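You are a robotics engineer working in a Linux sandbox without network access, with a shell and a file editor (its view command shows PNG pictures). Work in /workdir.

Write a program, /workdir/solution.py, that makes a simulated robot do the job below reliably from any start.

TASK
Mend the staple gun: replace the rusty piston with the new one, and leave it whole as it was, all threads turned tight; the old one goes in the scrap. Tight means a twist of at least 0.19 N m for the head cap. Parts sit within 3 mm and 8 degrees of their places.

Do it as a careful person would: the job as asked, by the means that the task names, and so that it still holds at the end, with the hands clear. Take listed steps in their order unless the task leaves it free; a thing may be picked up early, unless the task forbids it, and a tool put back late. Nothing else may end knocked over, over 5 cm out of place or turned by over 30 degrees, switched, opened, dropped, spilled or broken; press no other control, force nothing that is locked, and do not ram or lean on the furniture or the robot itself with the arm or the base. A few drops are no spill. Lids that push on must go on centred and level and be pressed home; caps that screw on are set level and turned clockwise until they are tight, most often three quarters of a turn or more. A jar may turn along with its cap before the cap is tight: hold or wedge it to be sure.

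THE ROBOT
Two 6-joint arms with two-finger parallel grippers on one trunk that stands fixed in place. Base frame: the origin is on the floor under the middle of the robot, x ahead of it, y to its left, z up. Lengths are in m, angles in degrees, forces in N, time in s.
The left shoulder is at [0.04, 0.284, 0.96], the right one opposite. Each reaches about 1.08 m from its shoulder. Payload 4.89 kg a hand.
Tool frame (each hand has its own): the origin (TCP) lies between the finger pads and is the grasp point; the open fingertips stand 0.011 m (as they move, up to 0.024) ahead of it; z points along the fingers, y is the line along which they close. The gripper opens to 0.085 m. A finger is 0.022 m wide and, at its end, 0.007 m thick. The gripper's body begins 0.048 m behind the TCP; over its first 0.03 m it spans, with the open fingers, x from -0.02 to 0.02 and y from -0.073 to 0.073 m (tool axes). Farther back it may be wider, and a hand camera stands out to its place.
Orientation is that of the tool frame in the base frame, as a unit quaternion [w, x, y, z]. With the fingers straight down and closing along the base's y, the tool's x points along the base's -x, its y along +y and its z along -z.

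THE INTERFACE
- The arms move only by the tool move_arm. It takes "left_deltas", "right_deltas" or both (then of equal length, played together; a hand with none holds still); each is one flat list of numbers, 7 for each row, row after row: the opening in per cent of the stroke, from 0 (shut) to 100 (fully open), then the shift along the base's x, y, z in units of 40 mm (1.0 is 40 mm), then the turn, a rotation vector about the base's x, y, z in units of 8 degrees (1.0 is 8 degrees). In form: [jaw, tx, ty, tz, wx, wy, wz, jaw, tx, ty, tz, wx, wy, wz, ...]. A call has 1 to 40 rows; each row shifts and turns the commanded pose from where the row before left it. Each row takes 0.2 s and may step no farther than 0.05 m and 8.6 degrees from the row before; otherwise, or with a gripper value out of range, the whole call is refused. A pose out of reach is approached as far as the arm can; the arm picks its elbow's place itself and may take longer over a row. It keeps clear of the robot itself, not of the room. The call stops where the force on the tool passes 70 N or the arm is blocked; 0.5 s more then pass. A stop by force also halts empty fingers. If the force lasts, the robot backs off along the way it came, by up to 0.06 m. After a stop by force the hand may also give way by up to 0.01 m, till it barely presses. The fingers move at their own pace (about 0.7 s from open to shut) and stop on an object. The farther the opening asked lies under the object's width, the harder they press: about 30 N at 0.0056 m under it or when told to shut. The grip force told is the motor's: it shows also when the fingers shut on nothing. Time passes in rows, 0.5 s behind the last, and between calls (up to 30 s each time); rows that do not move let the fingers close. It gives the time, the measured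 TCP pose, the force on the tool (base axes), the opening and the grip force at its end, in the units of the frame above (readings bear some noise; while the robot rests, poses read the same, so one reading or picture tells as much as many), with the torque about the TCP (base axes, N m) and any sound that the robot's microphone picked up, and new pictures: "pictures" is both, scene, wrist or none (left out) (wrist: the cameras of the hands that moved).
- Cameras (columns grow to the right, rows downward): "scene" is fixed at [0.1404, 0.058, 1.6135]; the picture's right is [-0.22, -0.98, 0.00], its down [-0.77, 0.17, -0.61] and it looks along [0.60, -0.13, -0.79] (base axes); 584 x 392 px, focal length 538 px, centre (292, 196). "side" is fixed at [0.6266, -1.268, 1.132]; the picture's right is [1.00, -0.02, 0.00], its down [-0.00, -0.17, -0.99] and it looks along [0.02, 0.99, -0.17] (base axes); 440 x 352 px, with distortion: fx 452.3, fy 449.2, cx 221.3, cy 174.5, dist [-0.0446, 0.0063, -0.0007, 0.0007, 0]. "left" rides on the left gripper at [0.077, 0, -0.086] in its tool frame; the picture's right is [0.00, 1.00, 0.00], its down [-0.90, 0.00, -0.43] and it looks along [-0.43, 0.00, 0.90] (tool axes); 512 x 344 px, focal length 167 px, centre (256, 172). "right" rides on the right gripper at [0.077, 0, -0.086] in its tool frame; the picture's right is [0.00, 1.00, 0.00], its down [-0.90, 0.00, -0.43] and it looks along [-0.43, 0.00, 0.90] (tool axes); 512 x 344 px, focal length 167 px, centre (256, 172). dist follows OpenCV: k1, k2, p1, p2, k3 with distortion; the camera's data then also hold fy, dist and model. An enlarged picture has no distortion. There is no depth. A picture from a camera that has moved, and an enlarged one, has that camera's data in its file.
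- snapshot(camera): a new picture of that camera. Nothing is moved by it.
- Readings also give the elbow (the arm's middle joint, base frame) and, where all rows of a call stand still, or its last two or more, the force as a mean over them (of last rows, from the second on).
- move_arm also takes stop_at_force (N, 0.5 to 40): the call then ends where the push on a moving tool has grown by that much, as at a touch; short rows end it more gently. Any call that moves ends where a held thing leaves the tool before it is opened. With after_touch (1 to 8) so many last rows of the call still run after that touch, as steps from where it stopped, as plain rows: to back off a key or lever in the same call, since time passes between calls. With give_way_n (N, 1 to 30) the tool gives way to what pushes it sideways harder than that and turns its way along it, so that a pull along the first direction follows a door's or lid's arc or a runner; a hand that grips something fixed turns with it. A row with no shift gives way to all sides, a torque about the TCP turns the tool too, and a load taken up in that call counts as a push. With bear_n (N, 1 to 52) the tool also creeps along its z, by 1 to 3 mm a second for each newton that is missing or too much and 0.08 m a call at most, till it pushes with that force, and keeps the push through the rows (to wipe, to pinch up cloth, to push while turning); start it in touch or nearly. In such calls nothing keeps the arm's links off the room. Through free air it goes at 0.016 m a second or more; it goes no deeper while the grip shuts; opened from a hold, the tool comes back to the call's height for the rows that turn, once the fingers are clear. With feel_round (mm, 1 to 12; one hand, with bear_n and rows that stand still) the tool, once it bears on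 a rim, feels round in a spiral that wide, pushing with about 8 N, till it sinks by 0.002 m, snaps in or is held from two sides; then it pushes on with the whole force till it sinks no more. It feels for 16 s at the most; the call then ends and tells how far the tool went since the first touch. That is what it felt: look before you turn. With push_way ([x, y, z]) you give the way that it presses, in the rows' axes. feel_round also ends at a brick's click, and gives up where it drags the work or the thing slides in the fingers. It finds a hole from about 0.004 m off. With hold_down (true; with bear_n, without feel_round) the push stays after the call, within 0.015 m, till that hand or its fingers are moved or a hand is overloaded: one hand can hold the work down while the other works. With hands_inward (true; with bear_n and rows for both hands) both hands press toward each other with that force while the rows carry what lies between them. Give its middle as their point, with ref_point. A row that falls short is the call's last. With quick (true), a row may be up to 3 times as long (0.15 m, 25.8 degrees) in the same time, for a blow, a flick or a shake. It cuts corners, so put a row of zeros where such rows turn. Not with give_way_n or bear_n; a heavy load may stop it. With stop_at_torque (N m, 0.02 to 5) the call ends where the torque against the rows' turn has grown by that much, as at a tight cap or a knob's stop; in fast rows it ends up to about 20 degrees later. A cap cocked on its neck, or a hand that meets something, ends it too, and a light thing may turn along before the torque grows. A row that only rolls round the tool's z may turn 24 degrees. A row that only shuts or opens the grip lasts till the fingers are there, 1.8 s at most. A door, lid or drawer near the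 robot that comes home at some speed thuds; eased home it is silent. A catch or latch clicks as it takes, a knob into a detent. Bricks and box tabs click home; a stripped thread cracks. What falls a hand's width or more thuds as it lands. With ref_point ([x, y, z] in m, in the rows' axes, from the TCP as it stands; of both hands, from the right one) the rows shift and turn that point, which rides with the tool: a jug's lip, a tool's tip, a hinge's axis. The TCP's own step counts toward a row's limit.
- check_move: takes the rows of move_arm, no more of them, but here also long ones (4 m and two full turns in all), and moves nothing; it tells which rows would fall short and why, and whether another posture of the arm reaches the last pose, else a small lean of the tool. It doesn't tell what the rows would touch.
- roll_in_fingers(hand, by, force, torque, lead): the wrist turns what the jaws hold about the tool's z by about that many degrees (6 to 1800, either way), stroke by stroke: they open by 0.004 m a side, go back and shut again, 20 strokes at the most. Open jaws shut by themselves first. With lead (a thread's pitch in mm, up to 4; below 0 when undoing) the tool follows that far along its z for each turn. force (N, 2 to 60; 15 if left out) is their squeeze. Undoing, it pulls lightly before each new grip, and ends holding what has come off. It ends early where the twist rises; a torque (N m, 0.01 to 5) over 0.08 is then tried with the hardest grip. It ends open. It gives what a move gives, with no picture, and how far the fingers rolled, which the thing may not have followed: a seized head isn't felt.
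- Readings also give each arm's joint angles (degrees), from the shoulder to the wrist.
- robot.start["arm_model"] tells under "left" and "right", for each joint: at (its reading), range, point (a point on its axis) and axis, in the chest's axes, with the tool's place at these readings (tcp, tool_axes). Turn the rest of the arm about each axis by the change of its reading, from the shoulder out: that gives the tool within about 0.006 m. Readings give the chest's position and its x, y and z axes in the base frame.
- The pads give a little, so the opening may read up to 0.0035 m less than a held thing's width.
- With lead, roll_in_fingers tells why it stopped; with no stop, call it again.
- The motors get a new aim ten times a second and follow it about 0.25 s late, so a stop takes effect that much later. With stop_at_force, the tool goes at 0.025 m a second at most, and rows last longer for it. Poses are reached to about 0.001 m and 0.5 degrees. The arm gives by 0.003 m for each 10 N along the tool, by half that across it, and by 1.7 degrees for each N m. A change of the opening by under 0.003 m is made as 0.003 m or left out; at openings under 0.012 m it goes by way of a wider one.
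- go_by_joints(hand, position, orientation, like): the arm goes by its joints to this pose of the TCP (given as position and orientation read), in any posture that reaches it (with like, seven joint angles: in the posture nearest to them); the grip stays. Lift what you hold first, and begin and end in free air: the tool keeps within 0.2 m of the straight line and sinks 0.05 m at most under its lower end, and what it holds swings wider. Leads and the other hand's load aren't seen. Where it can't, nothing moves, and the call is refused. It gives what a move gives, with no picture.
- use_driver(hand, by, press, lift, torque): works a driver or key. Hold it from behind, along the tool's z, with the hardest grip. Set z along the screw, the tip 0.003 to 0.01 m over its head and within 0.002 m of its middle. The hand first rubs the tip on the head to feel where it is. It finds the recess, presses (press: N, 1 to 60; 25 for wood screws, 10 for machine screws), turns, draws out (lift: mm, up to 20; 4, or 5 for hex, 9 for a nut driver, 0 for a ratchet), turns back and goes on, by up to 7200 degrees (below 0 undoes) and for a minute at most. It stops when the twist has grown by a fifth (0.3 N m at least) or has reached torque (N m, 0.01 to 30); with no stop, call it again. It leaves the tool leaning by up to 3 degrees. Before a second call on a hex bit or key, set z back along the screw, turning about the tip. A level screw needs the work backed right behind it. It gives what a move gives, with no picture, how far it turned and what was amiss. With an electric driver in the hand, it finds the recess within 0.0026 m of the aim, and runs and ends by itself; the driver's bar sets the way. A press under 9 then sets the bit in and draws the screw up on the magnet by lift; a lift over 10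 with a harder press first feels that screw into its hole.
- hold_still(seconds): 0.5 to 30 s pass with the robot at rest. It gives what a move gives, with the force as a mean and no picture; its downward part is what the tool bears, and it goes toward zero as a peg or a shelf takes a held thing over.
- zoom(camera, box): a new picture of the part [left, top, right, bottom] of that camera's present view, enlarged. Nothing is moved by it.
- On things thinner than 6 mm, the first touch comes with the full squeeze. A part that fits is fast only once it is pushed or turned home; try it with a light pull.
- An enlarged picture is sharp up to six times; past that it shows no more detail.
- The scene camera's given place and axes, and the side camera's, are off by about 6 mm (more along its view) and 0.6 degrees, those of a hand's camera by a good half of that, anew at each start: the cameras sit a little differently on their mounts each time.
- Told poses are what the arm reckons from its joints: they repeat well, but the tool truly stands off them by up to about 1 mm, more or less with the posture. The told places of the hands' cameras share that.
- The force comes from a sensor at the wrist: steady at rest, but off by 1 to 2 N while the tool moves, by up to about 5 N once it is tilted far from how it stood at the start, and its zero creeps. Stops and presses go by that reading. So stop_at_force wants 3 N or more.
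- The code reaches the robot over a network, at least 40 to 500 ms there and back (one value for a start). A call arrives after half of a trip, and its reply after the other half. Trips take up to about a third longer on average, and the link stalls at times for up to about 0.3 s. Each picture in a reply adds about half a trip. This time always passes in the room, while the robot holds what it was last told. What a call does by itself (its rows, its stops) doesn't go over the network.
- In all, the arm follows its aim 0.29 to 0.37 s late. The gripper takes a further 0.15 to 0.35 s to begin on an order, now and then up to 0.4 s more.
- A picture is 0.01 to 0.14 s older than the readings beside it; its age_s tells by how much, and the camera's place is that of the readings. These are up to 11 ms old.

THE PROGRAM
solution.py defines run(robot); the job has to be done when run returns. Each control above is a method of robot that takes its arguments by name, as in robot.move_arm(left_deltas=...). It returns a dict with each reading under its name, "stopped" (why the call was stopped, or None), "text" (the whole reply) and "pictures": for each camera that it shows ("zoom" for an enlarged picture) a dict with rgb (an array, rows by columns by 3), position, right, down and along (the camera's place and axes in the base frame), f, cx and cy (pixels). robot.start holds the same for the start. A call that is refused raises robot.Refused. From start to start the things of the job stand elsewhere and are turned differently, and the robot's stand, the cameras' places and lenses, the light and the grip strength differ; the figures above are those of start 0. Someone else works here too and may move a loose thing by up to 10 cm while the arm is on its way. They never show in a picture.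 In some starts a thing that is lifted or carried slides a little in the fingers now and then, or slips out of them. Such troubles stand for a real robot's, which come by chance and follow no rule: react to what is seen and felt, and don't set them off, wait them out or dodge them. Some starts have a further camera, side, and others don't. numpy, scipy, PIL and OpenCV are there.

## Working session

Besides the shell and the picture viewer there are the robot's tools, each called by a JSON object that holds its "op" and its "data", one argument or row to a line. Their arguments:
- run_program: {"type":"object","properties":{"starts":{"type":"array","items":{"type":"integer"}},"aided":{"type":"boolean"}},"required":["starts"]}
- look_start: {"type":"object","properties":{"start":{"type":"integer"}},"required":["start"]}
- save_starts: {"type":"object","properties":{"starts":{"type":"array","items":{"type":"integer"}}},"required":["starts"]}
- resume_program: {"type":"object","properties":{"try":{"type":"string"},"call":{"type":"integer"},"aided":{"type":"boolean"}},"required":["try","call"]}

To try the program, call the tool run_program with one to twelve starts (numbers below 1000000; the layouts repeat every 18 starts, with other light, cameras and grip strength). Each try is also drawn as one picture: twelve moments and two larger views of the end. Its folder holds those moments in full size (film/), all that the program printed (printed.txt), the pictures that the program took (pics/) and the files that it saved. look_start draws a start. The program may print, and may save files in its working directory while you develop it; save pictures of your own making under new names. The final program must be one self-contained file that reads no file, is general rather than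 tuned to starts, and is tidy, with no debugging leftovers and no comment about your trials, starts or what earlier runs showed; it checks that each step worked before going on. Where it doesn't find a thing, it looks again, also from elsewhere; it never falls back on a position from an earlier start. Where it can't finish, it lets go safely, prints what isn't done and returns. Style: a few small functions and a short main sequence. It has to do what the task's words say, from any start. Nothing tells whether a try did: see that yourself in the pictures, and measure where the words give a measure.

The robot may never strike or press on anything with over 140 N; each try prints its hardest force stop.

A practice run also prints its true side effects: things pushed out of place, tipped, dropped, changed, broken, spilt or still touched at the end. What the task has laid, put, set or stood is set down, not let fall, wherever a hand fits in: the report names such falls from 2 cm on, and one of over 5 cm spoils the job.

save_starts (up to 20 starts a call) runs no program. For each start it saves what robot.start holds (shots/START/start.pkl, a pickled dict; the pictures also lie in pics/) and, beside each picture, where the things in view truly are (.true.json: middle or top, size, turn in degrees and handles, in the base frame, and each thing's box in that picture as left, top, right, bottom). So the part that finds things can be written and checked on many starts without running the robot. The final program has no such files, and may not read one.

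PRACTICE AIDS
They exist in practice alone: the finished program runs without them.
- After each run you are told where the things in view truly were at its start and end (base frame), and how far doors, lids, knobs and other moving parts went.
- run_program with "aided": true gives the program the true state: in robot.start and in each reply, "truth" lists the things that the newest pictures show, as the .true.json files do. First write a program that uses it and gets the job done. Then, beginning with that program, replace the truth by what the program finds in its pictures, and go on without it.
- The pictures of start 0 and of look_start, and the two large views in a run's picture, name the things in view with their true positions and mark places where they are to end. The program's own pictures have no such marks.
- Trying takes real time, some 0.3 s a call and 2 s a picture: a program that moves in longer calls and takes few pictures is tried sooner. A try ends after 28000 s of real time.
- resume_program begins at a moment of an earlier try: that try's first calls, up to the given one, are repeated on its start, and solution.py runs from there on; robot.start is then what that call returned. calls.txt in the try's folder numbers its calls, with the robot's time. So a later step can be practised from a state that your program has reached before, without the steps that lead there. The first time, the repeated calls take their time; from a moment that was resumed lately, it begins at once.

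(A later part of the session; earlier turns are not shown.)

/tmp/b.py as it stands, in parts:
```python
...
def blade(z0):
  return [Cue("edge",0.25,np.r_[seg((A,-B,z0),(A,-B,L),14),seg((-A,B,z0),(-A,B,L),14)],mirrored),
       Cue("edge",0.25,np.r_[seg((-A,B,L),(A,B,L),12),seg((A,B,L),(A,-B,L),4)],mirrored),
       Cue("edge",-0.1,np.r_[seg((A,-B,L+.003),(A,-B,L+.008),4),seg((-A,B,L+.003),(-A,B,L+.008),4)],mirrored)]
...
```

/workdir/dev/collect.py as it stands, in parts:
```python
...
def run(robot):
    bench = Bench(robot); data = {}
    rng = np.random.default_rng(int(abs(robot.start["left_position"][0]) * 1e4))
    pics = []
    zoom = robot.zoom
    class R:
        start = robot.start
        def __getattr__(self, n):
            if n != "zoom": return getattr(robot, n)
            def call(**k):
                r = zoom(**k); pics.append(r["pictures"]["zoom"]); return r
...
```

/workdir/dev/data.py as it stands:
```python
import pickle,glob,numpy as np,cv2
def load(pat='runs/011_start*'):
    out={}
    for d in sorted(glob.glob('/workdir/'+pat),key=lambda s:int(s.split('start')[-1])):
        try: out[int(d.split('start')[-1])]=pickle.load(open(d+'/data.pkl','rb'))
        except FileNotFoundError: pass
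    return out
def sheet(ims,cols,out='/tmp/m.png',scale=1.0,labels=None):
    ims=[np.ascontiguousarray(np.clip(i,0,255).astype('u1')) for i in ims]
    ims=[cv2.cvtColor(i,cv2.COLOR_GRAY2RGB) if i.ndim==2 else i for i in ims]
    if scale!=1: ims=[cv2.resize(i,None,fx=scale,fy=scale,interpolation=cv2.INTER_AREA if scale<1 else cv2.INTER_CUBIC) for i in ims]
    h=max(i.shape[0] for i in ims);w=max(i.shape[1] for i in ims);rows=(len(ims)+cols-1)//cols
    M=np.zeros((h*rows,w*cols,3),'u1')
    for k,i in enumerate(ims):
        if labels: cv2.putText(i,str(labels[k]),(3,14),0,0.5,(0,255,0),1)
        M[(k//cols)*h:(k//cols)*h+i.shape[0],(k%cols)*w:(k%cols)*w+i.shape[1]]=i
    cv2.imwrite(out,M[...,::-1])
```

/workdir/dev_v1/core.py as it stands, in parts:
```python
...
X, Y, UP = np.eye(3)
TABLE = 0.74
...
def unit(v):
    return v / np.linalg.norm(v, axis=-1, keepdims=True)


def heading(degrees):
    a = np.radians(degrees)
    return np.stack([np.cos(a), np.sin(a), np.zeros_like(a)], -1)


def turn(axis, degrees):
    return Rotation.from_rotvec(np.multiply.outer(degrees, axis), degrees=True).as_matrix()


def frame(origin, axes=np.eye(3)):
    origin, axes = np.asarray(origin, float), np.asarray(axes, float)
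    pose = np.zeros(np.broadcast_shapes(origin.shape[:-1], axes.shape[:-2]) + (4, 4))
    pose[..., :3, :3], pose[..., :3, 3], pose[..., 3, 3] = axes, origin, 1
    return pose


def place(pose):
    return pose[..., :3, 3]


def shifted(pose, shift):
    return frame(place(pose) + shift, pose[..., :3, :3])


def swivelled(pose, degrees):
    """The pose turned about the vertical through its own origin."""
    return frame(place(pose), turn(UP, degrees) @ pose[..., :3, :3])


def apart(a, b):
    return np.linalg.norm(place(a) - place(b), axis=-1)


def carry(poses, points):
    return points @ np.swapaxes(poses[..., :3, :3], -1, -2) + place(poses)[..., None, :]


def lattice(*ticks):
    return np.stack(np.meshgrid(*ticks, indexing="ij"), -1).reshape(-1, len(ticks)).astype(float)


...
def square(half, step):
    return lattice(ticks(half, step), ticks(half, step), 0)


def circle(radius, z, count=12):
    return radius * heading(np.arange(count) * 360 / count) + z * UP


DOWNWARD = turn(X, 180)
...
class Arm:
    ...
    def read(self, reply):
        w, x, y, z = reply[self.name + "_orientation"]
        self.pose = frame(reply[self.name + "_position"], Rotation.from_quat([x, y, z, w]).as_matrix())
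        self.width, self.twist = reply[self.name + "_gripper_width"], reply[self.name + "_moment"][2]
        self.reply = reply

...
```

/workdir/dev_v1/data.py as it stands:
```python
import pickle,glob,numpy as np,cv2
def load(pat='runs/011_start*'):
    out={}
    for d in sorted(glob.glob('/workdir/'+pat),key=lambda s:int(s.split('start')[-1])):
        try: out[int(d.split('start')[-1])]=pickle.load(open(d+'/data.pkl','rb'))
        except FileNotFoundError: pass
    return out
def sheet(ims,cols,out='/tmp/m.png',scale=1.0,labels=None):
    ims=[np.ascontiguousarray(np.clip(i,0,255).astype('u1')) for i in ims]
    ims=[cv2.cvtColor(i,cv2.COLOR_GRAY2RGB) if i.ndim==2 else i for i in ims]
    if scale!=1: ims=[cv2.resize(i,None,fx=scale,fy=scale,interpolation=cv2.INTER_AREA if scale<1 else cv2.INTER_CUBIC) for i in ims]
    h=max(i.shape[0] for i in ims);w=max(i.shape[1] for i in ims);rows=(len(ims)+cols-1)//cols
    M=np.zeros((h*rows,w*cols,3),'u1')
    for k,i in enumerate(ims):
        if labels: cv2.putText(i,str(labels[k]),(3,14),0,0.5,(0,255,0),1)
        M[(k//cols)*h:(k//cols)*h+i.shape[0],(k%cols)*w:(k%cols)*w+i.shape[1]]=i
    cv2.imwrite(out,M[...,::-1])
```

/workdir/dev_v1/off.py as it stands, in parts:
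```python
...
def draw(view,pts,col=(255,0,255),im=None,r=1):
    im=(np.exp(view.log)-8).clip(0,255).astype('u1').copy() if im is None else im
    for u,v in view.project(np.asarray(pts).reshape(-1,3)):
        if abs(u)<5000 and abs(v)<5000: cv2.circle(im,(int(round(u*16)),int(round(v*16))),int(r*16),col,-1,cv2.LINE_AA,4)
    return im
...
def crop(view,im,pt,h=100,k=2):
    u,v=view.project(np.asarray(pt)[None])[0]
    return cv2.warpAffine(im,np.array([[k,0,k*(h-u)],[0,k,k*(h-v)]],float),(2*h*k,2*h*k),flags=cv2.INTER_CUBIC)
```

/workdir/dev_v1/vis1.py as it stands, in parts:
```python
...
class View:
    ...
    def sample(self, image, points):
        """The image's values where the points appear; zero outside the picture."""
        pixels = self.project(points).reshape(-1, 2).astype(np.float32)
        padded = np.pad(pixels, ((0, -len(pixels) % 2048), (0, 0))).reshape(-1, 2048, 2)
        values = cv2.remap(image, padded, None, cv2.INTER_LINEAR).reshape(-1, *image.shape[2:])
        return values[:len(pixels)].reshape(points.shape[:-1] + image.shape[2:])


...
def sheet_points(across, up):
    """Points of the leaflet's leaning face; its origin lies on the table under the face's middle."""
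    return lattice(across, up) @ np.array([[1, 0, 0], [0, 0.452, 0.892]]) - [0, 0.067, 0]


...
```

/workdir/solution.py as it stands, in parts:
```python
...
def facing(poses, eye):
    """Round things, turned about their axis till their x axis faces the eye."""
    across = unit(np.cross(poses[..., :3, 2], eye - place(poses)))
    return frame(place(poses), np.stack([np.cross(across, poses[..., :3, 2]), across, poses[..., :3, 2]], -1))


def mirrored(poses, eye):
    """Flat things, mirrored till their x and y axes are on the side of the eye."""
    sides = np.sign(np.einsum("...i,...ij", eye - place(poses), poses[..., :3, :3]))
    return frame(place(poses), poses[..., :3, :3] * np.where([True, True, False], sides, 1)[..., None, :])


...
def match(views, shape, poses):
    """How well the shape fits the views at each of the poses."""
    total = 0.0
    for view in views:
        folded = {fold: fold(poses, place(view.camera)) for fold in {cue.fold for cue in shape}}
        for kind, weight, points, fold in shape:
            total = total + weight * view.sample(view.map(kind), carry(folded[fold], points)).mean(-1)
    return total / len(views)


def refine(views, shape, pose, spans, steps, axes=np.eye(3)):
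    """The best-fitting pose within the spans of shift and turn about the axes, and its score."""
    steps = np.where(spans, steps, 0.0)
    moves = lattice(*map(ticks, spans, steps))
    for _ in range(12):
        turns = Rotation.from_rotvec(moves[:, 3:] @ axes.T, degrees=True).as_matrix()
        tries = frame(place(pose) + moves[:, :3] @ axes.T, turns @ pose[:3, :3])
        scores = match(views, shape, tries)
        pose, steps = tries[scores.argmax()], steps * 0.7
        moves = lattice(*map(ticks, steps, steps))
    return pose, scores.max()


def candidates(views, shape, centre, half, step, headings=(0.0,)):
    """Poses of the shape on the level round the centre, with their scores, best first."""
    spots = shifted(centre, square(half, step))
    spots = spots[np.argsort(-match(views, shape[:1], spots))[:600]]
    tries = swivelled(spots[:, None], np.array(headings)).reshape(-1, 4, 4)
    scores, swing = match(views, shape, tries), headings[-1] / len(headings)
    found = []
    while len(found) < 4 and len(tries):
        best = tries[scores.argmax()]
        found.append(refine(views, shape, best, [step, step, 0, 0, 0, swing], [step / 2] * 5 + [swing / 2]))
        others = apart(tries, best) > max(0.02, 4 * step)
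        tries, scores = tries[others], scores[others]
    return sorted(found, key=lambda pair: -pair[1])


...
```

View /tmp/m.png

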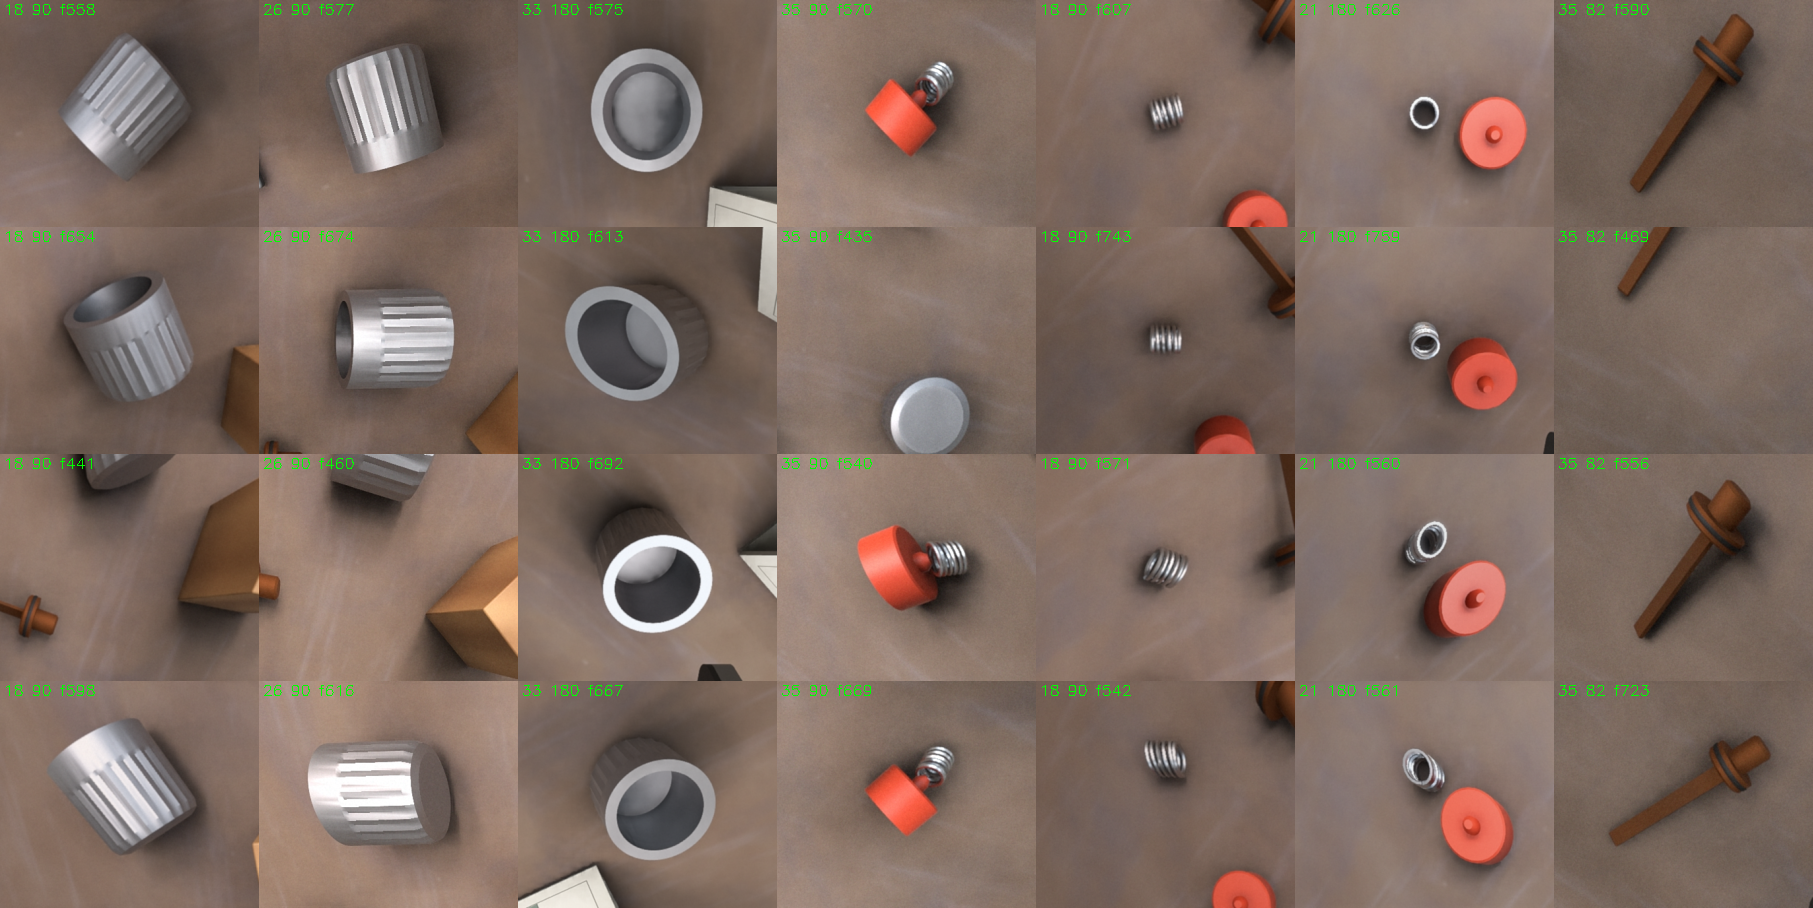

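```bash
cd /workdir && cat > dev/vis.py <<'E'


# ---------------------------------------------------------------- seeing

# Ranges of log red/green, log green/blue and log brightness, all against the table's.
COLOURS = {
    "table": ((-0.005, 0.04), (-0.03, 0.03), (-0.1, 0.3)),
    "grey": ((-0.22, -0.14), (-0.17, -0.1), (-0.7, 9)),
    "paper": ((-0.17, -0.1), (-0.09, -0.02), (0.3, 9)),
    "yellow": ((-0.15, 0.12), (0.45, 9), (-0.3, 9)),
    "wood": ((-0.02, 0.2), (0.15, 0.35), (0.1, 9)),
    "green": ((-9, -0.36), (-0.08, 0.1), (-1.0, 9)),
    "blue": ((-9, -0.3), (-9, -0.28), (-1.2, 9)),
    "red": ((0.4, 9), (-0.1, 0.25), (-1.2, 9)),
    "rust": ((0.25, 0.55), (0.3, 0.7), (-1.6, 0.2)),
    "dark": ((-9, 9), (-9, 9), (-9, -0.6)),
}
USUAL_TINT = (0.19, 0.11)
CAMERA = frame([0.077, 0, -0.086], np.array([[0, 1, 0], [-0.903, 0, -0.43], [-0.43, 0, 0.903]]).T)
FOCAL, HALF_PICTURE = 166.8, np.array([256, 172])


class View:
    """A picture, its camera, and maps of how well each pixel fits a colour, an edge or a change."""

    def __init__(self, picture, mount=np.zeros(6), tint=USUAL_TINT):
        self.focal, self.centre = picture["f"], np.array([picture["cx"], picture["cy"]])
        self.told = frame(picture["position"], np.stack([picture[k] for k in ("right", "down", "along")], 1))
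        self.log = np.log(cv2.GaussianBlur(picture["rgb"].astype(np.float32), (0, 0), 0.8) + 8)
        self.earlier = self
        self.adjust(mount, tint)

    def adjust(self, mount, tint):
        self.camera = self.told @ mounting(mount)
        chroma = self.log[..., :2] - self.log[..., 1:] - np.float32(tint)
        on_table = self.log[..., 1][np.linalg.norm(chroma, axis=2) < 0.04]
        self.light = self.log[..., 1] - np.float32(np.median(on_table) if on_table.size > 2000 else 4.7)
        self.colour, self.maps = np.dstack([chroma, self.light]), {}

    def map(self, kind):
        if kind not in self.maps:
            self.maps[kind] = self.likeness(kind) if kind in COLOURS else getattr(self, kind)()
        return self.maps[kind]

    def likeness(self, colour):
        miss = self.colour - np.clip(self.colour, *np.float32(COLOURS[colour]).T)
        return np.exp(-((miss / np.float32([0.05, 0.05, 0.12])) ** 2).sum(2) / 2)

    def edge(self):
        """Each pixel's edge as a vector: as long as the edge is clear, at twice the edge's angle."""
        down, right = (ndimage.gaussian_filter(self.log, (1.2, 1.2, 0), order) for order in ((1, 0, 0), (0, 1, 0)))
        doubled = np.dstack([(down ** 2 - right ** 2).mean(2), -2 * (down * right).mean(2)])
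        slope = np.sqrt(np.linalg.norm(doubled, axis=2, keepdims=True)) + 1e-6
        return doubled / (slope * (slope + 0.012))

    def ridge(self):
        return np.tanh(3 * (self.light - cv2.GaussianBlur(self.light, (0, 0), 6)))

    def change(self):
        """How far the picture differs from an earlier one from the same place."""
        limits = (spread(self.earlier.colour, np.ones((3, 3))) for spread in (cv2.erode, cv2.dilate))
        miss = self.colour - np.clip(self.colour, *limits)
        return np.tanh(np.linalg.norm(miss / np.float32([0.08, 0.08, 0.3]), axis=2))

    def project(self, points):
        local = (points - place(self.camera)) @ self.camera[:3, :3]
        return self.centre - 0.5 + self.focal * local[..., :2] / np.maximum(local[..., 2:], 1e-3)

    def sample(self, image, points):
        """The image's values where the points appear; zero outside the picture."""
        pixels = self.project(points).reshape(-1, 2).astype(np.float32)
        padded = np.pad(pixels, ((0, -len(pixels) % 2048), (0, 0))).reshape(-1, 2048, 2)
        values = cv2.remap(image, padded, None, cv2.INTER_LINEAR).reshape(-1, *image.shape[2:])
        return values[:len(pixels)].reshape(points.shape[:-1] + image.shape[2:])

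    def fit(self, kind, points, poses):
        """The map's mean at the points. Edges are given as lines of points, and must run along them."""
        if kind != "edge":
            return self.sample(self.map(kind), carry(poses, points)).mean(-1)
        lines = carry(poses, points.reshape(-1, 3)).reshape(poses.shape[:-2] + points.shape)
        u, v = np.moveaxis(unit(np.gradient(self.project(lines), axis=-2) + 1e-9), -1, 0)
        edges = self.sample(self.map(kind), lines)
        return (edges[..., 0] * (u * u - v * v) + edges[..., 1] * 2 * u * v).reshape(poses.shape[:-2] + (-1,)).mean(-1)


def mounting(mount):
    return frame(mount[:3], Rotation.from_rotvec(mount[3:]).as_matrix())


def towards(poses, eye):
    return np.einsum("...i,...ij", eye - place(poses), poses[..., :3, :3])


def fixed(poses, eye):
    return poses, 1.0


def side(poses, eye):
    """Round things, turned about their axis till their x axis faces the eye."""
    across = unit(np.cross(poses[..., :3, 2], eye - place(poses)) + 1e-9)
    return frame(place(poses), np.stack([np.cross(across, poses[..., :3, 2]), across, poses[..., :3, 2]], -1)), 1.0


def head(poses, eye):
    """Round things, as far as their upper end is turned to the eye."""
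    return side(poses, eye)[0], np.clip(-3 * unit(towards(poses, eye))[..., 2], 0, 1)


def foot(poses, eye):
    return side(poses, eye)[0], np.clip(3 * unit(towards(poses, eye))[..., 2] - 0.5, 0, 1)


def flank(poses, eye):
    """Round things, as far as neither end is turned to the eye."""
    return side(poses, eye)[0], 1 - head(poses, eye)[1] - foot(poses, eye)[1]


def corner(poses, eye):
    """Flat things, mirrored till their x and y axes are on the side of the eye."""
    signs = np.where([True, True, False], np.sign(towards(poses, eye)), 1)
    return frame(place(poses), poses[..., :3, :3] * signs[..., None, :]), 1.0


# A shape is a list of cues: points that should, or with a negative weight should not, fall on a map.
# A cue's aspect gives the poses in which the eye sees those points, and how much of them it sees.
Cue = namedtuple("Cue", "kind weight points aspect", defaults=[fixed])


def match(views, shape, poses):
    """How well the shape fits the views at each of the poses."""
    total = 0.0
    for view in views:
        seen = {aspect: aspect(poses, place(view.camera)) for aspect in {cue.aspect for cue in shape}}
        for kind, weight, points, aspect in shape:
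            turned, share = seen[aspect]
            total = total + (weight * share * view.fit(kind, points, turned) if np.any(share) else 0.0)
    return total / len(views)


def refine(views, shape, pose, spans, steps, axes=np.eye(3)):
    """The best-fitting pose within the spans of shift and turn about the axes, and its score."""
    steps = np.where(spans, steps, 0.0)
    moves = lattice(*map(ticks, spans, steps))
    for _ in range(12):
        turns = Rotation.from_rotvec(moves[:, 3:] @ axes.T, degrees=True).as_matrix()
        tries = frame(place(pose) + moves[:, :3] @ axes.T, turns @ pose[:3, :3])
        scores = match(views, shape, tries)
        pose, steps = tries[scores.argmax()], steps * 0.7
        moves = lattice(*map(ticks, steps, steps))
    return pose, scores.max()


def candidates(views, shape, centre, half, step, headings=(0.0,), count=4):
    """Poses of the shape on the level round the centre, with their scores, best first."""
    spots = shifted(centre, square(half, step))
    spots = spots[np.argsort(-match(views, shape[:1], spots))[:30000 // len(headings)]]
    tries = swivelled(spots[:, None], np.array(headings)).reshape(-1, 4, 4)
    scores, swing = match(views, shape, tries), headings[-1] / len(headings)
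    found = []
    while len(found) < count and len(tries):
        best = tries[scores.argmax()]
        found.append(refine(views, shape, best, [step, step, 0, 0, 0, swing], [step / 2] * 5 + [swing / 2]))
        others = apart(tries, best) > max(0.02, 4 * step)
        tries, scores = tries[others], scores[others]
    return sorted(found, key=lambda pair: -pair[1])


def outline(half_x, half_y, z, middle=0.0, count=7):
    along = np.linspace(-0.85, 0.85, count)
    return np.r_[lattice(along, [-1, 1], 0), lattice([-1, 1], along, 0)] * [half_x, half_y, 0] + [middle, 0, z]


def arcs(radius, *heights, half=70, count=13):
    """Lines round the side of a round thing that faces along its x axis."""
    return np.array([radius * heading(np.linspace(-half, half, count)) + z * UP for z in heights])


def rings(radius, *heights):
    return arcs(radius, *heights, half=175, count=36)


def rods(radius, angles, start, end, count=8):
    """Lines along a round thing, so many degrees round from its x axis."""
    return radius * heading(np.array(angles, float))[:, None] + lattice(0, 0, np.linspace(start, end, count))


def sheet_points(across, up):
    """Points of the leaflet's leaning face; its origin lies on the table under the face's middle."""
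    return lattice(across, up) @ np.array([[1, 0, 0], [0, 0.452, 0.892]]) - [0, 0.067, 0]


# The gun's origin lies on the table under its head, with x along the handle.
GUN = [Cue("green", 0.6, np.r_[circle(0.018, 0.08, 6), circle(0.018, 0.11, 6)]),
       Cue("green", -0.6, circle(0.06, 0.1)),
       Cue("grey", 0.25, circle(0.015, 0.192, 6)),
       Cue("grey", 0.25, lattice(np.linspace(0.05, 0.15, 5), [-0.012, 0.012], 0.115)),
       Cue("grey", 0.3, outline(0.109, 0.039, 0.008, 0.0735)),
       Cue("grey", -0.3, outline(0.119, 0.049, 0.004, 0.0735))]
TRAY = [Cue("yellow", 0.3, outline(0.05, 0.035, 0.006, count=3)),
        Cue("yellow", 0.7, outline(0.071, 0.056, 0.027)),
        Cue("yellow", -0.7, outline(0.08, 0.065, 0.03))]
HOLDER = [Cue("wood", 0.4, circle(0.016, 0.078, 8)),
          Cue("wood", 0.4, outline(0.025, 0.025, 0.078, count=4)),
          Cue("wood", -0.5, outline(0.032, 0.032, 0.078, count=4)),
          Cue("dark", 0.3, circle(0.002, 0.078, 4))]
HOLE = [Cue("dark", 0.5, circle(0.005, 0.078, 24)),
        Cue("wood", 0.2, circle(0.008, 0.078, 24)),
        Cue("edge", 0.3, rings(0.0065, 0.078))]
LEAFLET = [Cue("paper", 0.3, sheet_points(np.linspace(-0.04, 0.04, 5), np.linspace(0.11, 0.19, 5))),
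           Cue("paper", 0.4, sheet_points(np.linspace(-0.2, 0.2, 15), [0.007, 0.025])),
           Cue("paper", -0.4, sheet_points(np.linspace(-0.2, 0.2, 15), [-0.009])),
           Cue("paper", 0.3, sheet_points([-0.203, 0.203], np.linspace(0.02, 0.28, 8))),
           Cue("paper", -0.3, sheet_points([-0.22, 0.22], np.linspace(0.02, 0.28, 8)))]
E
cat > dev/shapes.py <<'E'

# A part's z axis points down when it is in the gun. Its origin lies on its top face, but a
# piston's in its disc, with x across the width of its blade.
def flat(a): return a.reshape(-1, 3)
CAP = [Cue("edge", 0.6, rings(0.020, 0.0), head),
       Cue("edge", 0.4, rings(0.02454, 0.0021), head),
       Cue("edge", 0.5, rings(0.0183, 0.05), foot),
       Cue("edge", 0.5, rings(0.0245, 0.05), foot),
       Cue("edge", 0.3, rods(0.0252, [-84, 84], 0.006, 0.046), flank),
       Cue("edge", 0.4, arcs(0.0245, 0.0021, 0.05), flank),
       Cue("edge", 0.4, rods(0.025, range(-50, 51, 9), 0.006, 0.015, 2), flank),
       Cue("edge", -0.2, rods(0.025, range(-50, 51, 9), 0.038, 0.046, 2), flank)]
VALVE = [Cue("red", 0.4, flat(arcs(0.016, 0.003, 0.01, 0.017, half=55, count=5)), side),
         Cue("edge", 0.3, arcs(0.0168, 0.02), head),
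         Cue("edge", 0.3, rings(0.0166, 0.0), head),
         Cue("edge", 0.3, arcs(0.0168, 0.0), foot),
         Cue("edge", 0.3, rings(0.0166, 0.02), foot),
         Cue("edge", 0.25, arcs(0.0168, 0.0, 0.02), flank),
         Cue("edge", 0.2, rods(0.017, [-86, 86], 0.003, 0.017), flank),
         Cue("red", 0.15, lattice(0.002, [-0.0015, 0.0015], [-0.003, -0.005]), flank)]
SPRING = [Cue("edge", 0.6, arcs(0.0075, *np.linspace(0.001, 0.015, 9), half=60, count=5), side),
          Cue("grey", 0.4, flat(arcs(0.0072, *np.linspace(0.001, 0.015, 9), half=60, count=5)), side),
          Cue("grey", 0.2, flat(rings(0.007, 0.001)), head),
          Cue("grey", 0.2, flat(rings(0.007, 0.015)), foot),
          Cue("grey", 0.2, flat(rods(0.0065, [-85, 85], 0.001, 0.015)), flank),
          Cue("grey", -0.3, flat(rods(0.0105, [-90, 90], 0.0, 0.016)), side),
          Cue("grey", -0.3, flat(arcs(0.005, -0.004, 0.02)), flank)]
E
cat > /tmp/c.py <<'E'
exec(open('/workdir/dev/off.py').read()); exec(open('/workdir/dev/shapes.py').read())
D=load('runs/020_start*')
P={'cap':(CAP,.0255,.05,'head cap'),'valve':(VALVE,.017,.02,'head valve'),'spring':(SPRING,.008,.016,'valve spring')}
def rests(r,l): return [(frame(l*UP,DOWNWARD),[0.]),(frame([-l/2,0,r],turn(Y,90)@turn(UP,180)),np.arange(0,360,10)),(frame([0,0,0]),[0.])]
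ims=[];L=[]
for name in sys.argv[1:]:
  shape,r,l,tn=P[name]
  for s,d in D.items():
    row=[]
    for key,(t,pics) in d['close'].items():
        c=np.array(t['centre'],float);V=[View(p,d['mount'],d['tint']) for p in pics]
        V=[v for v in V if abs(v.project(c[None])[0]-[256,172]).max()<70][:3]
        res=[];t0=time.time()
        if key=='gun':
            g=d['things']['gun']
            res=[refine(V,shape,g@frame({'cap':.195,'valve':.17,'spring':.186}[name]*UP,DOWNWARD),[.002,.002,.008,0,0,0],[.001]*6)]
        else:
          for rest,hs in rests(r,l):
            p,sc=candidates(V[:1],shape,shifted(rest,np.r_[c[:2],TABLE]),0.04 if len(hs)>1 else .03,0.002 if len(hs)>1 else .001,hs,1)[0]
            res.append(refine(V,shape,p,[.001,.001,.002,0,0,3*(len(hs)>1)],[.001,.001,.001,1,1,3]))
        k=int(np.argmax([x[1] for x in res]));p=res[k][0];cc=carry(p,np.array([[0,0,l/2-(.0035 if name=='valve' else 0)]]))[0]
        if key==tn:
            print(name,s,'tilt',t['tilt'],'k',k,np.array([x[1] for x in res]),'err',(cc-c)*1000,len(V),'%.1fs'%(time.time()-t0))
            v=V[-1];im=None
            for cue in shape:
                q,sh=cue.aspect(p,place(v.camera))
                if cue.weight>0 and sh>0.2: im=draw(v,carry(q,flat(cue.points)),im=im,r=.7)
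            ims.append(crop(v,im,c,100,1));L.append(s)
        else: row.append('%s %.2f(%.0f)'%(key[-5:],res[k][1],1000*np.linalg.norm(cc-d['close'][tn][0]['centre'])))
    print('      false:',*row)
sheet(ims,6,labels=L)
E
python3 /tmp/c.py cap valve spring
```

```text
cap 18 tilt 90 k 1 [ 0.198  0.405 -0.019] err [ 1.653  6.29  -0.439] 3 2.0s
      false: valve 0.14(196) pring 0.11(193) iston 0.21(143) gun 0.09(209)
cap 21 tilt 90 k 1 [ 0.202  0.21  -0.001] err [12.084  0.844 -4.748] 3 1.8s
      false: valve 0.18(175) pring 0.18(171) iston 0.21(88) gun 0.14(236)
cap 25 tilt 90 k 1 [0.244 0.526 0.096] err [-1.836 -1.318  1.87 ] 3 1.2s
      false: valve 0.16(139) pring 0.19(140) iston 0.23(325) gun 0.07(239)
cap 26 tilt 90 k 1 [0.213 0.57  0.045] err [-0.683 -0.375 -0.005] 3 1.5s
      false: valve 0.15(186) pring 0.17(157) iston 0.15(89) gun 0.08(185)
cap 33 tilt 180 k 0 [0.546 0.227 0.065] err [ 0.051  0.681 -0.903] 3 1.5s
      false: valve 0.19(255) pring 0.20(259) iston 0.20(530) gun 0.12(220)
cap 35 tilt 0 k 0 [0.781 0.198 0.058] err [ 0.437  0.381 -1.085] 3 1.2sTraceback (most recent call last):
  File "/tmp/c.py", line 16, in <module>
    res=[refine(V,shape,g@frame({'cap':.195,'valve':.17,'spring':.186}[name]*UP,DOWNWARD),[.002,.002,.008,0,0,0],[.001]*6)]
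         ~~~~~~^^^^^^^^^^^^^^^^^^^^^^^^^^^^^^^^^^^^^^^^^^^^^^^^^^^^^^^^^^^^^^^^^^^^^^^^^^^^^^^^^^^^^^^^^^^^^^^^^^^^^^^^^^^
  File "<string>", line 147, in refine
  File "<string>", line 137, in match
ZeroDivisionError: float division by zero
```

```bash
cd /workdir && cat > /tmp/a.py <<'E'
exec(open('/workdir/dev/off.py').read()); exec(open('/workdir/dev/shapes.py').read())
D=load('runs/020_start*')
d=D[33];t,pics=d['close']['head cap'];V=[View(p,d['mount'],d['tint']) for p in pics]
p=frame(np.r_[t['centre'][:2],TABLE])
for z in (0.05,):
  for r in np.arange(0.017,0.028,0.0005):
    q,s=refine(V,[Cue('edge',1,rings(r,z))],p,[.002,.002,0.002,0,0,0],[.0005]*6);print('%.4f %.2f'%(r,s),(place(q)-place(p))*1000)
E
python3 /tmp/a.py
```

```text
0.0170 0.34 [-2.971 -1.272  1.216]
0.0175 0.36 [ 1.576 -2.802 -1.016]
0.0180 0.40 [-1.191 -0.156  3.144]
0.0185 0.46 [-1.216  0.318  2.605]
0.0190 0.50 [-1.36  0.37  1.16]
0.0195 0.59 [-0.145  1.451  0.054]
0.0200 0.76 [ 0.396  0.382 -0.837]
0.0205 0.89 [ 0.268  0.509 -0.545]
0.0210 0.82 [ 0.402  0.395 -0.772]
0.0215 0.61 [ 0.539  0.231 -1.89 ]
0.0220 0.44 [-0.678  0.917 -3.134]
0.0225 0.49 [-2.767 -1.555  0.424]
0.0230 0.55 [-2.35  -1.705 -0.74 ]
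0.0235 0.58 [-1.873 -2.156 -0.954]
0.0240 0.53 [-0.958 -2.695 -2.595]
0.0245 0.42 [-0.92  0.14  2.  ]
0.0250 0.51 [-0.152  1.536  1.007]
0.0255 0.76 [0.308 0.5   0.078]
0.0260 0.89 [ 0.313  0.43  -0.261]
0.0265 0.86 [ 0.418  0.454 -0.765]
0.0270 0.65 [-0.295  0.619 -1.18 ]
0.0275 0.49 [-1.132  0.364 -2.231]
```

```bash
cd /workdir && cat > dev/shapes.py <<'E'

# A part's z axis points down when it is in the gun. Its origin lies in its middle, but a
# piston's in its disc, with x across the width of its blade.
def flat(a): return a.reshape(-1, 3)
CAP = [Cue("grey", 0.1, circle(0.015, 0.0, 6)),
       Cue("edge", 0.55, rings(0.020, -0.025), head),
       Cue("edge", 0.35, rings(0.02454, -0.0229), head),
       Cue("edge", 0.45, rings(0.0205, 0.025), foot),
       Cue("edge", 0.45, rings(0.026, 0.025), foot),
       Cue("edge", 0.3, rods(0.0257, [-84, 84], -0.019, 0.021), flank),
       Cue("edge", 0.2, arcs(0.0245, -0.0229), flank),
       Cue("edge", 0.2, arcs(0.026, 0.025), flank),
       Cue("edge", 0.4, rods(0.025, range(-50, 51, 9), -0.019, -0.012, 2), flank),
       Cue("edge", -0.2, rods(0.025, range(-50, 51, 9), 0.013, 0.021, 2), flank)]
VALVE = [Cue("red", 0.4, flat(arcs(0.016, -0.007, 0.0, 0.007, half=55, count=5)), side),
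         Cue("edge", 0.3, arcs(0.0168, 0.01), head),
         Cue("edge", 0.3, rings(0.0166, -0.01), head),
         Cue("edge", 0.3, arcs(0.0168, -0.01), foot),
         Cue("edge", 0.3, rings(0.0166, 0.01), foot),
         Cue("edge", 0.25, arcs(0.0168, -0.01, 0.01), flank),
         Cue("edge", 0.2, rods(0.017, [-86, 86], -0.007, 0.007), flank),
         Cue("red", 0.15, lattice(0.002, [-0.0015, 0.0015], [-0.013, -0.015]), flank)]
COILS = arcs(0.0075, *np.linspace(-0.007, 0.007, 9), half=60, count=5)
SPRING = [Cue("grey", 0.4, flat(COILS), side),
          Cue("edge", 0.6, COILS, side),
          Cue("grey", 0.2, flat(rings(0.007, -0.007)), head),
          Cue("grey", 0.2, flat(rings(0.007, 0.007)), foot),
          Cue("grey", 0.2, flat(rods(0.0065, [-85, 85], -0.007, 0.007)), flank),
          Cue("grey", -0.3, flat(rods(0.0105, [-90, 90], -0.008, 0.008)), side),
          Cue("grey", -0.3, flat(arcs(0.005, -0.012, 0.012)), flank)]
E
cat > /tmp/c.py <<'E'
exec(open('/workdir/dev/off.py').read()); exec(open('/workdir/dev/shapes.py').read())
D=load('runs/020_start*')
P={'cap':(CAP,.0258,.025,'head cap'),'valve':(VALVE,.017,.01,'head valve'),'spring':(SPRING,.008,.008,'valve spring')}
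def rests(r,l): return [(frame(l*UP,DOWNWARD),[0.]),(frame([0,0,r],turn(Y,90)@turn(UP,180)),np.arange(0,360,6)),(frame(l*UP),[0.])]
ims=[];L=[]
for name in sys.argv[1:]:
  shape,r,l,tn=P[name]
  for s,d in D.items():
    row=[]
    for key,(t,pics) in d['close'].items():
        c=np.array(t['centre'],float);V=[View(p,d['mount'],d['tint']) for p in pics]
        V=[v for v in V if abs(v.project(c[None])[0]-[256,172]).max()<70][:3]
        if not V: continue
        res=[];t0=time.time()
        if key=='gun':
            g=d['things']['gun']
            res=[refine(V,shape,g@frame({'cap':.17,'valve':.16,'spring':.178}[name]*UP,DOWNWARD),[.002,.002,.008,0,0,0],[.001]*6)]
        else:
          for rest,hs in rests(r,l):
            p,sc=candidates(V[:1],shape,shifted(rest,np.r_[c[:2]+[.004,-.003],TABLE]),0.02,0.0016 if len(hs)>1 else .001,hs,1)[0]
            res.append(refine(V,shape,p,[.001,.001,.002,0,0,3*(len(hs)>1)],[.001,.001,.001,1,1,3]))
        k=int(np.argmax([x[1] for x in res]));p=res[k][0];cc=carry(p,np.array([[0,0,-(.0035 if name=='valve' else 0)]]))[0]
        if key==tn:
            print(name,s,'tilt',t['tilt'],'k',k,np.array([x[1] for x in res]),'err',(cc-c)*1000,len(V),'%.1fs'%(time.time()-t0))
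            v=V[-1];im=None
            for cue in shape:
                q,sh=cue.aspect(p,place(v.camera))
                if cue.weight>0 and sh>0.2: im=draw(v,carry(q,flat(cue.points)),im=im,r=.7)
            ims.append(crop(v,im,c,100,1) if name=='cap' else crop(v,im,c,50,2));L.append(s)
        else: row.append('%s %.2f(%.0f)'%(key[-5:],res[k][1],1000*np.linalg.norm(cc-d['close'][tn][0]['centre'])))
    print('      false:',*row)
sheet(ims,6,labels=L)
E
python3 /tmp/c.py cap valve spring
```

```text
cap 18 tilt 90 k 1 [0.274 0.703 0.256] err [-0.73  -0.697 -0.463] 3 1.1s
      false: valve 0.12(206) pring 0.11(177) iston 0.10(96) gun 0.13(209)
cap 21 tilt 90 k 1 [0.27  0.757 0.254] err [ 0.572 -0.668  0.485] 3 1.0s
      false: valve 0.16(169) pring 0.12(164) iston 0.18(107) gun 0.20(236)
cap 25 tilt 90 k 1 [0.317 0.658 0.249] err [-0.429 -0.419 -0.145] 3 0.9s
      false: valve 0.14(139) pring 0.18(143) iston 0.17(335) gun 0.17(239)
cap 26 tilt 90 k 1 [0.281 0.684 0.237] err [-0.208 -0.757 -0.01 ] 3 1.0s
      false: valve 0.15(202) pring 0.14(167) iston 0.16(113) gun 0.15(186)
cap 33 tilt 180 k 2 [0.605 0.31  0.915] err [ 0.227  0.707 -0.077] 3 1.0s
      false: valve 0.17(259) pring 0.16(257) iston 0.29(517) gun 0.18(220)
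cap 35 tilt 0 k 0 [0.8   0.251 0.536] err [ 0.457  0.381 -1.058] 3 1.0s
      false: valve 0.25(144) pring 0.25(144) iston 0.16(266)
valve 18 tilt 0 k 2 [0.915 0.656 0.915] err [-0.046 -0.631 -7.858] 3 0.6s
      false: d cap 0.17(189) pring 0.13(84) iston 0.13(108) gun 0.25(376)
valve 21 tilt 0 k 0 [0.904 0.651 0.904] err [-0.121 -0.699 -0.103] 3 0.7s
      false: d cap 0.18(173) pring 0.36(12) iston 0.15(219) gun 0.35(360)
valve 25 tilt 0 k 2 [0.899 0.523 0.899] err [-0.975 -0.812 -6.381] 3 0.6s
      false: d cap 0.19(135) pring 0.90(2) iston 0.11(308) gun 0.36(305)
valve 26 tilt 0 k 0 [0.889 0.504 0.889] err [-0.701 -0.535 -1.517] 3 0.7s
      false: d cap 0.16(203) pring 0.17(46) iston 0.14(112) gun 0.30(358)
valve 33 tilt 0 k 0 [0.911 0.668 0.911] err [-0.13  -0.428  0.285] 3 0.7s
      false: d cap 0.14(248) pring 0.90(7) iston 0.13(691) gun 0.31(381)
valve 35 tilt 90 k 1 [0.507 0.899 0.507] err [ 0.384  0.091 -0.442] 3 0.6s
      false: d cap 0.09(140) pring 0.88(1) iston 0.12(338)
spring 18 tilt 90 k 1 [0.42  0.491 0.42 ] err [-2.773  1.1    1.969] 3 0.8s
      false: d cap 0.49(195) valve 0.28(88) iston 0.30(71) gun 0.37(372)
spring 21 tilt 180 k 0 [0.78 0.36 0.78] err [-0.075 -0.154  1.791] 3 0.7s
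      false: d cap 0.48(204) valve 0.30(41) iston 0.36(216) gun 0.81(379)
spring 25 tilt 0 k 2 [0.695 0.299 0.695] err [ -0.915  -0.123 -15.713] 2 0.6s
      false: d cap 0.46(133) valve 0.58(16) iston 0.32(327) gun 0.80(305)
spring 26 tilt 180 k 0 [0.904 0.362 0.904] err [-1.475 -0.67   1.021] 2 0.6s
      false: d cap 0.39(216) valve 0.25(54) iston 0.31(64) gun 0.57(357)
spring 33 tilt 180 k 0 [0.872 0.394 0.872] err [-0.569 -0.08   0.953] 3 0.7s
      false: d cap 0.30(296) valve 0.24(31) iston 0.31(699) gun 0.58(394)
spring 35 tilt 135 k 1 [0.456 0.466 0.456] err [-0.853  3.292 -2.022] 3 0.7s
      false: d cap 0.31(162) valve 0.32(10) iston 0.28(355)
```

View /tmp/m.png

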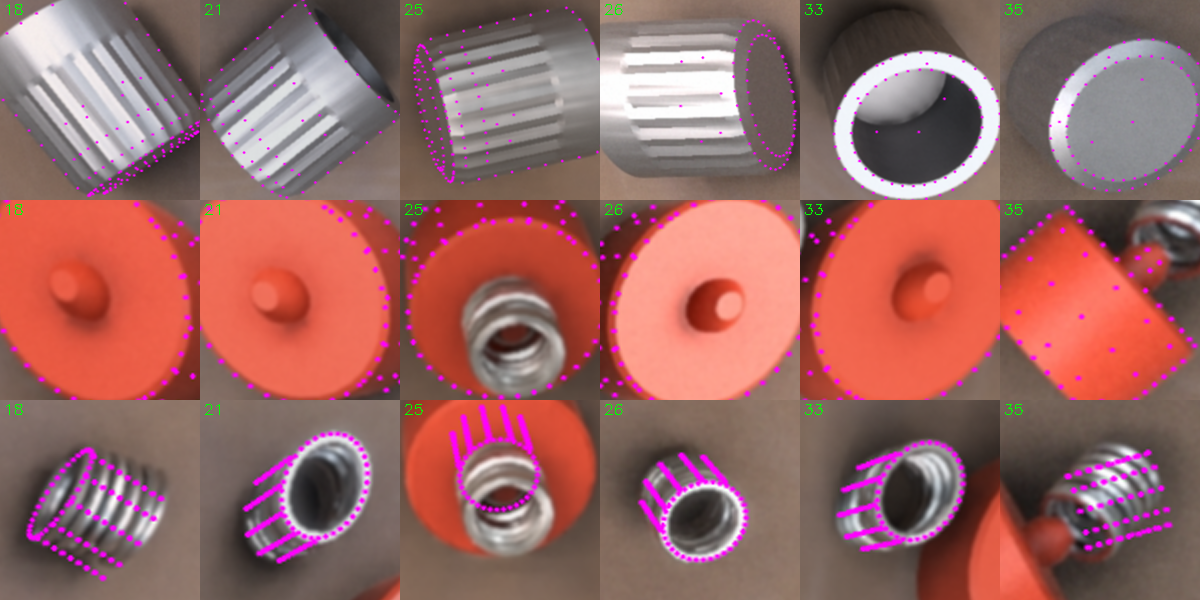

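```bash
cd /workdir && python3 - <<'E'
s=open('dev/shapes.py').read()
s=s[:s.index('COILS')]+'''COILS = arcs(0.0075, *np.linspace(-0.007, 0.007, 15), half=55, count=5)
SPRING = [Cue("metal", 0.3, flat(COILS), side),
          Cue("edge", 0.6, COILS, side),
          Cue("metal", 0.3, flat(rings(0.007, -0.007)), head),
          Cue("metal", 0.3, flat(rings(0.007, 0.007)), foot),
          Cue("metal", 0.3, flat(rods(0.0065, [-80, 80], -0.007, 0.007, 15)), flank),
          Cue("metal", -0.4, flat(rods(0.0105, [-90, 90], -0.008, 0.008)), side),
          Cue("metal", -0.3, flat(arcs(0.005, -0.0105, 0.0105)), flank)]
'''
open('dev/shapes.py','w').write(s)
s=open('dev/vis.py').read()
s=s.replace('''    "paper":''','''    "metal": ((-0.25, -0.1), (-0.2, -0.06), (-0.5, 9)),
    "paper":''')
open('dev/vis.py','w').write(s)
E
python3 /tmp/c.py spring
cat > /tmp/a.py <<'E'
exec(open('/workdir/dev/off.py').read())
D=load('runs/020_start*');ims=[]
for s in (18,35,21):
  d=D[s];t,pics=d['close']['valve spring']
  for p in pics[:3:2]:
    v=View(p,d['mount'],d['tint']);c=np.array(t['centre'])
    ims+=[crop(v,p['rgb'],c,50,2)]+[crop(v,(v.map(k)*255).astype('u1'),c,50,2) for k in ('grey','metal')]+[crop(v,np.dstack([128+127*v.map('edge'),128+0*v.light]).astype('u1'),c,50,2)]
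sheet(ims,8)
E
python3 /tmp/a.py
```

```text
spring 18 tilt 90 k 1 [0.417 0.544 0.417] err [-1.67  -1.521 -3.811] 3 1.2s
      false: d cap 0.41(172) valve 0.28(88) iston 0.32(68) gun 0.29(370)
spring 21 tilt 180 k 0 [0.921 0.464 0.921] err [ 0.196 -0.415  1.971] 3 1.3s
      false: d cap 0.42(202) valve 0.30(42) iston 0.36(217) gun 0.70(379)
spring 25 tilt 0 k 2 [0.721 0.287 0.721] err [ -0.997   0.029 -15.713] 2 1.1s
      false: d cap 0.44(128) valve 0.61(16) iston 0.33(326) gun 0.70(308)
spring 26 tilt 180 k 0 [0.994 0.425 0.994] err [-1.455 -0.923  0.886] 2 1.0s
      false: d cap 0.35(216) valve 0.26(72) iston 0.32(65) gun 0.48(358)
spring 33 tilt 180 k 0 [0.889 0.386 0.889] err [-0.603 -0.028  0.936] 3 1.1s
      false: d cap 0.32(289) valve 0.25(30) iston 0.33(700) gun 0.48(396)
spring 35 tilt 135 k 1 [0.453 0.498 0.453] err [-2.615  1.235 -0.525] 3 1.1s
      false: d cap 0.26(162) valve 0.34(10) iston 0.29(380)
```

View /tmp/m.png

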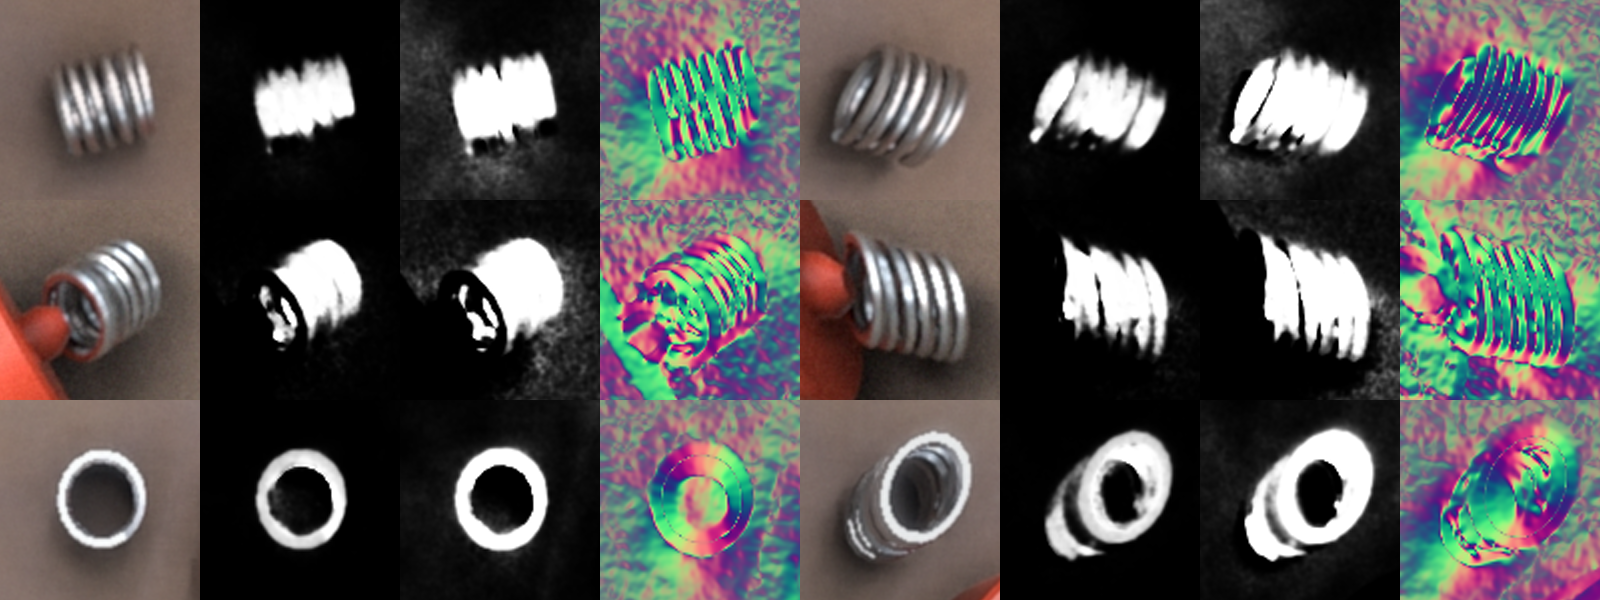

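```bash
cd /workdir && cat > /tmp/a.py <<'E'
exec(open('/workdir/dev/off.py').read()); exec(open('/workdir/dev/shapes.py').read())
D=load('runs/020_start*');ims=[]
d=D[18];t,pics=d['close']['valve spring'];print(t)
V=[View(p,d['mount'],d['tint']) for p in pics];c=np.array(t['centre'])
p=frame(c,turn(UP,t['yaw'])@turn(Y,90))
for a in (0,90):
  q,s=refine(V,SPRING,swivelled(p,a),[.001,.001,0,0,0,20],[.001,.001,1,1,1,4]);print(s,(place(q)-c)*1000)
  for v in V:
    print(['%.2f*%.2f'%(cue.aspect(q,place(v.camera))[1],v.fit(cue.kind,cue.points,cue.aspect(q,place(v.camera))[0])) for cue in SPRING])
E
python3 /tmp/a.py
```

```text
{'name': 'valve spring', 'centre': [0.503, 0.299, 0.748], 'size': [0.016, 0.016, 0.016], 'yaw': 179.0, 'tilt': 90, 'foot_top_z': [0.738, 0.758]}
0.2411544672364745 [-0.561 -0.404  0.   ]
['1.00*0.76', '1.00*-0.29', '0.00*0.32', '0.00*0.22', '1.00*0.74', '1.00*0.11', '1.00*0.14']
['1.00*0.78', '1.00*-0.11', '1.00*0.35', '0.00*0.52', '0.00*0.79', '1.00*0.08', '0.00*0.08']
['1.00*0.71', '1.00*-0.24', '0.00*0.37', '0.44*0.41', '0.56*0.72', '1.00*0.16', '0.56*0.04']
['1.00*0.75', '1.00*0.04', '0.00*0.46', '0.00*0.17', '1.00*0.73', '1.00*0.16', '1.00*0.14']
0.5206898764642109 [-0.808  0.326  0.   ]
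['1.00*0.72', '1.00*0.36', '0.00*0.63', '0.00*0.56', '1.00*0.34', '1.00*0.13', '1.00*0.11']
['1.00*0.70', '1.00*0.30', '0.10*0.60', '0.00*0.60', '0.90*0.22', '1.00*0.07', '0.90*0.09']
['1.00*0.72', '1.00*0.42', '1.00*0.69', '0.00*0.61', '0.00*0.37', '1.00*0.11', '0.00*0.39']
['1.00*0.72', '1.00*0.52', '0.00*0.54', '0.64*0.65', '0.36*0.43', '1.00*0.14', '0.36*0.50']
```

```bash
cd /workdir && cat > /tmp/a.py <<'E'
exec(open('/workdir/dev/off.py').read()); exec(open('/workdir/dev/shapes.py').read())
D=load('runs/020_start*');ims=[]
d=D[18];t,pics=d['close']['valve spring']
V=[View(p,d['mount'],d['tint']) for p in pics];c=np.array(t['centre'])
p=frame(c,turn(Y,90))
q,s=refine(V,SPRING,p,[.002,.002,0,0,0,90],[.001,.001,1,1,1,4]);print(s,(place(q)-c)*1000,q[:3,2])
for v in V:
    print(['%.2f*%.2f'%(cue.aspect(q,place(v.camera))[1],v.fit(cue.kind,cue.points,cue.aspect(q,place(v.camera))[0])) for cue in SPRING])
    im=None
    for cue in SPRING:
        a,sh=cue.aspect(q,place(v.camera))
        if sh>.3: im=draw(v,carry(a,flat(cue.points)),(255,0,255) if cue.weight>0 else (0,255,0),im=im,r=.4)
    ims.append(crop(v,im,c,50,4))
sheet(ims,4)
E
python3 /tmp/a.py
```

```text
0.5040561244435441 [-1.645  0.326  0.   ] [ 0.097 -0.995  0.   ]
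['1.00*0.70', '1.00*0.34', '0.01*0.56', '0.00*0.57', '0.99*0.46', '1.00*0.12', '0.99*0.10']
['1.00*0.73', '1.00*0.20', '0.00*0.56', '0.00*0.61', '1.00*0.31', '1.00*0.07', '1.00*0.10']
['1.00*0.70', '1.00*0.42', '1.00*0.64', '0.00*0.59', '0.00*0.38', '1.00*0.11', '0.00*0.45']
['1.00*0.69', '1.00*0.50', '0.00*0.56', '0.53*0.68', '0.47*0.49', '1.00*0.14', '0.47*0.51']
```

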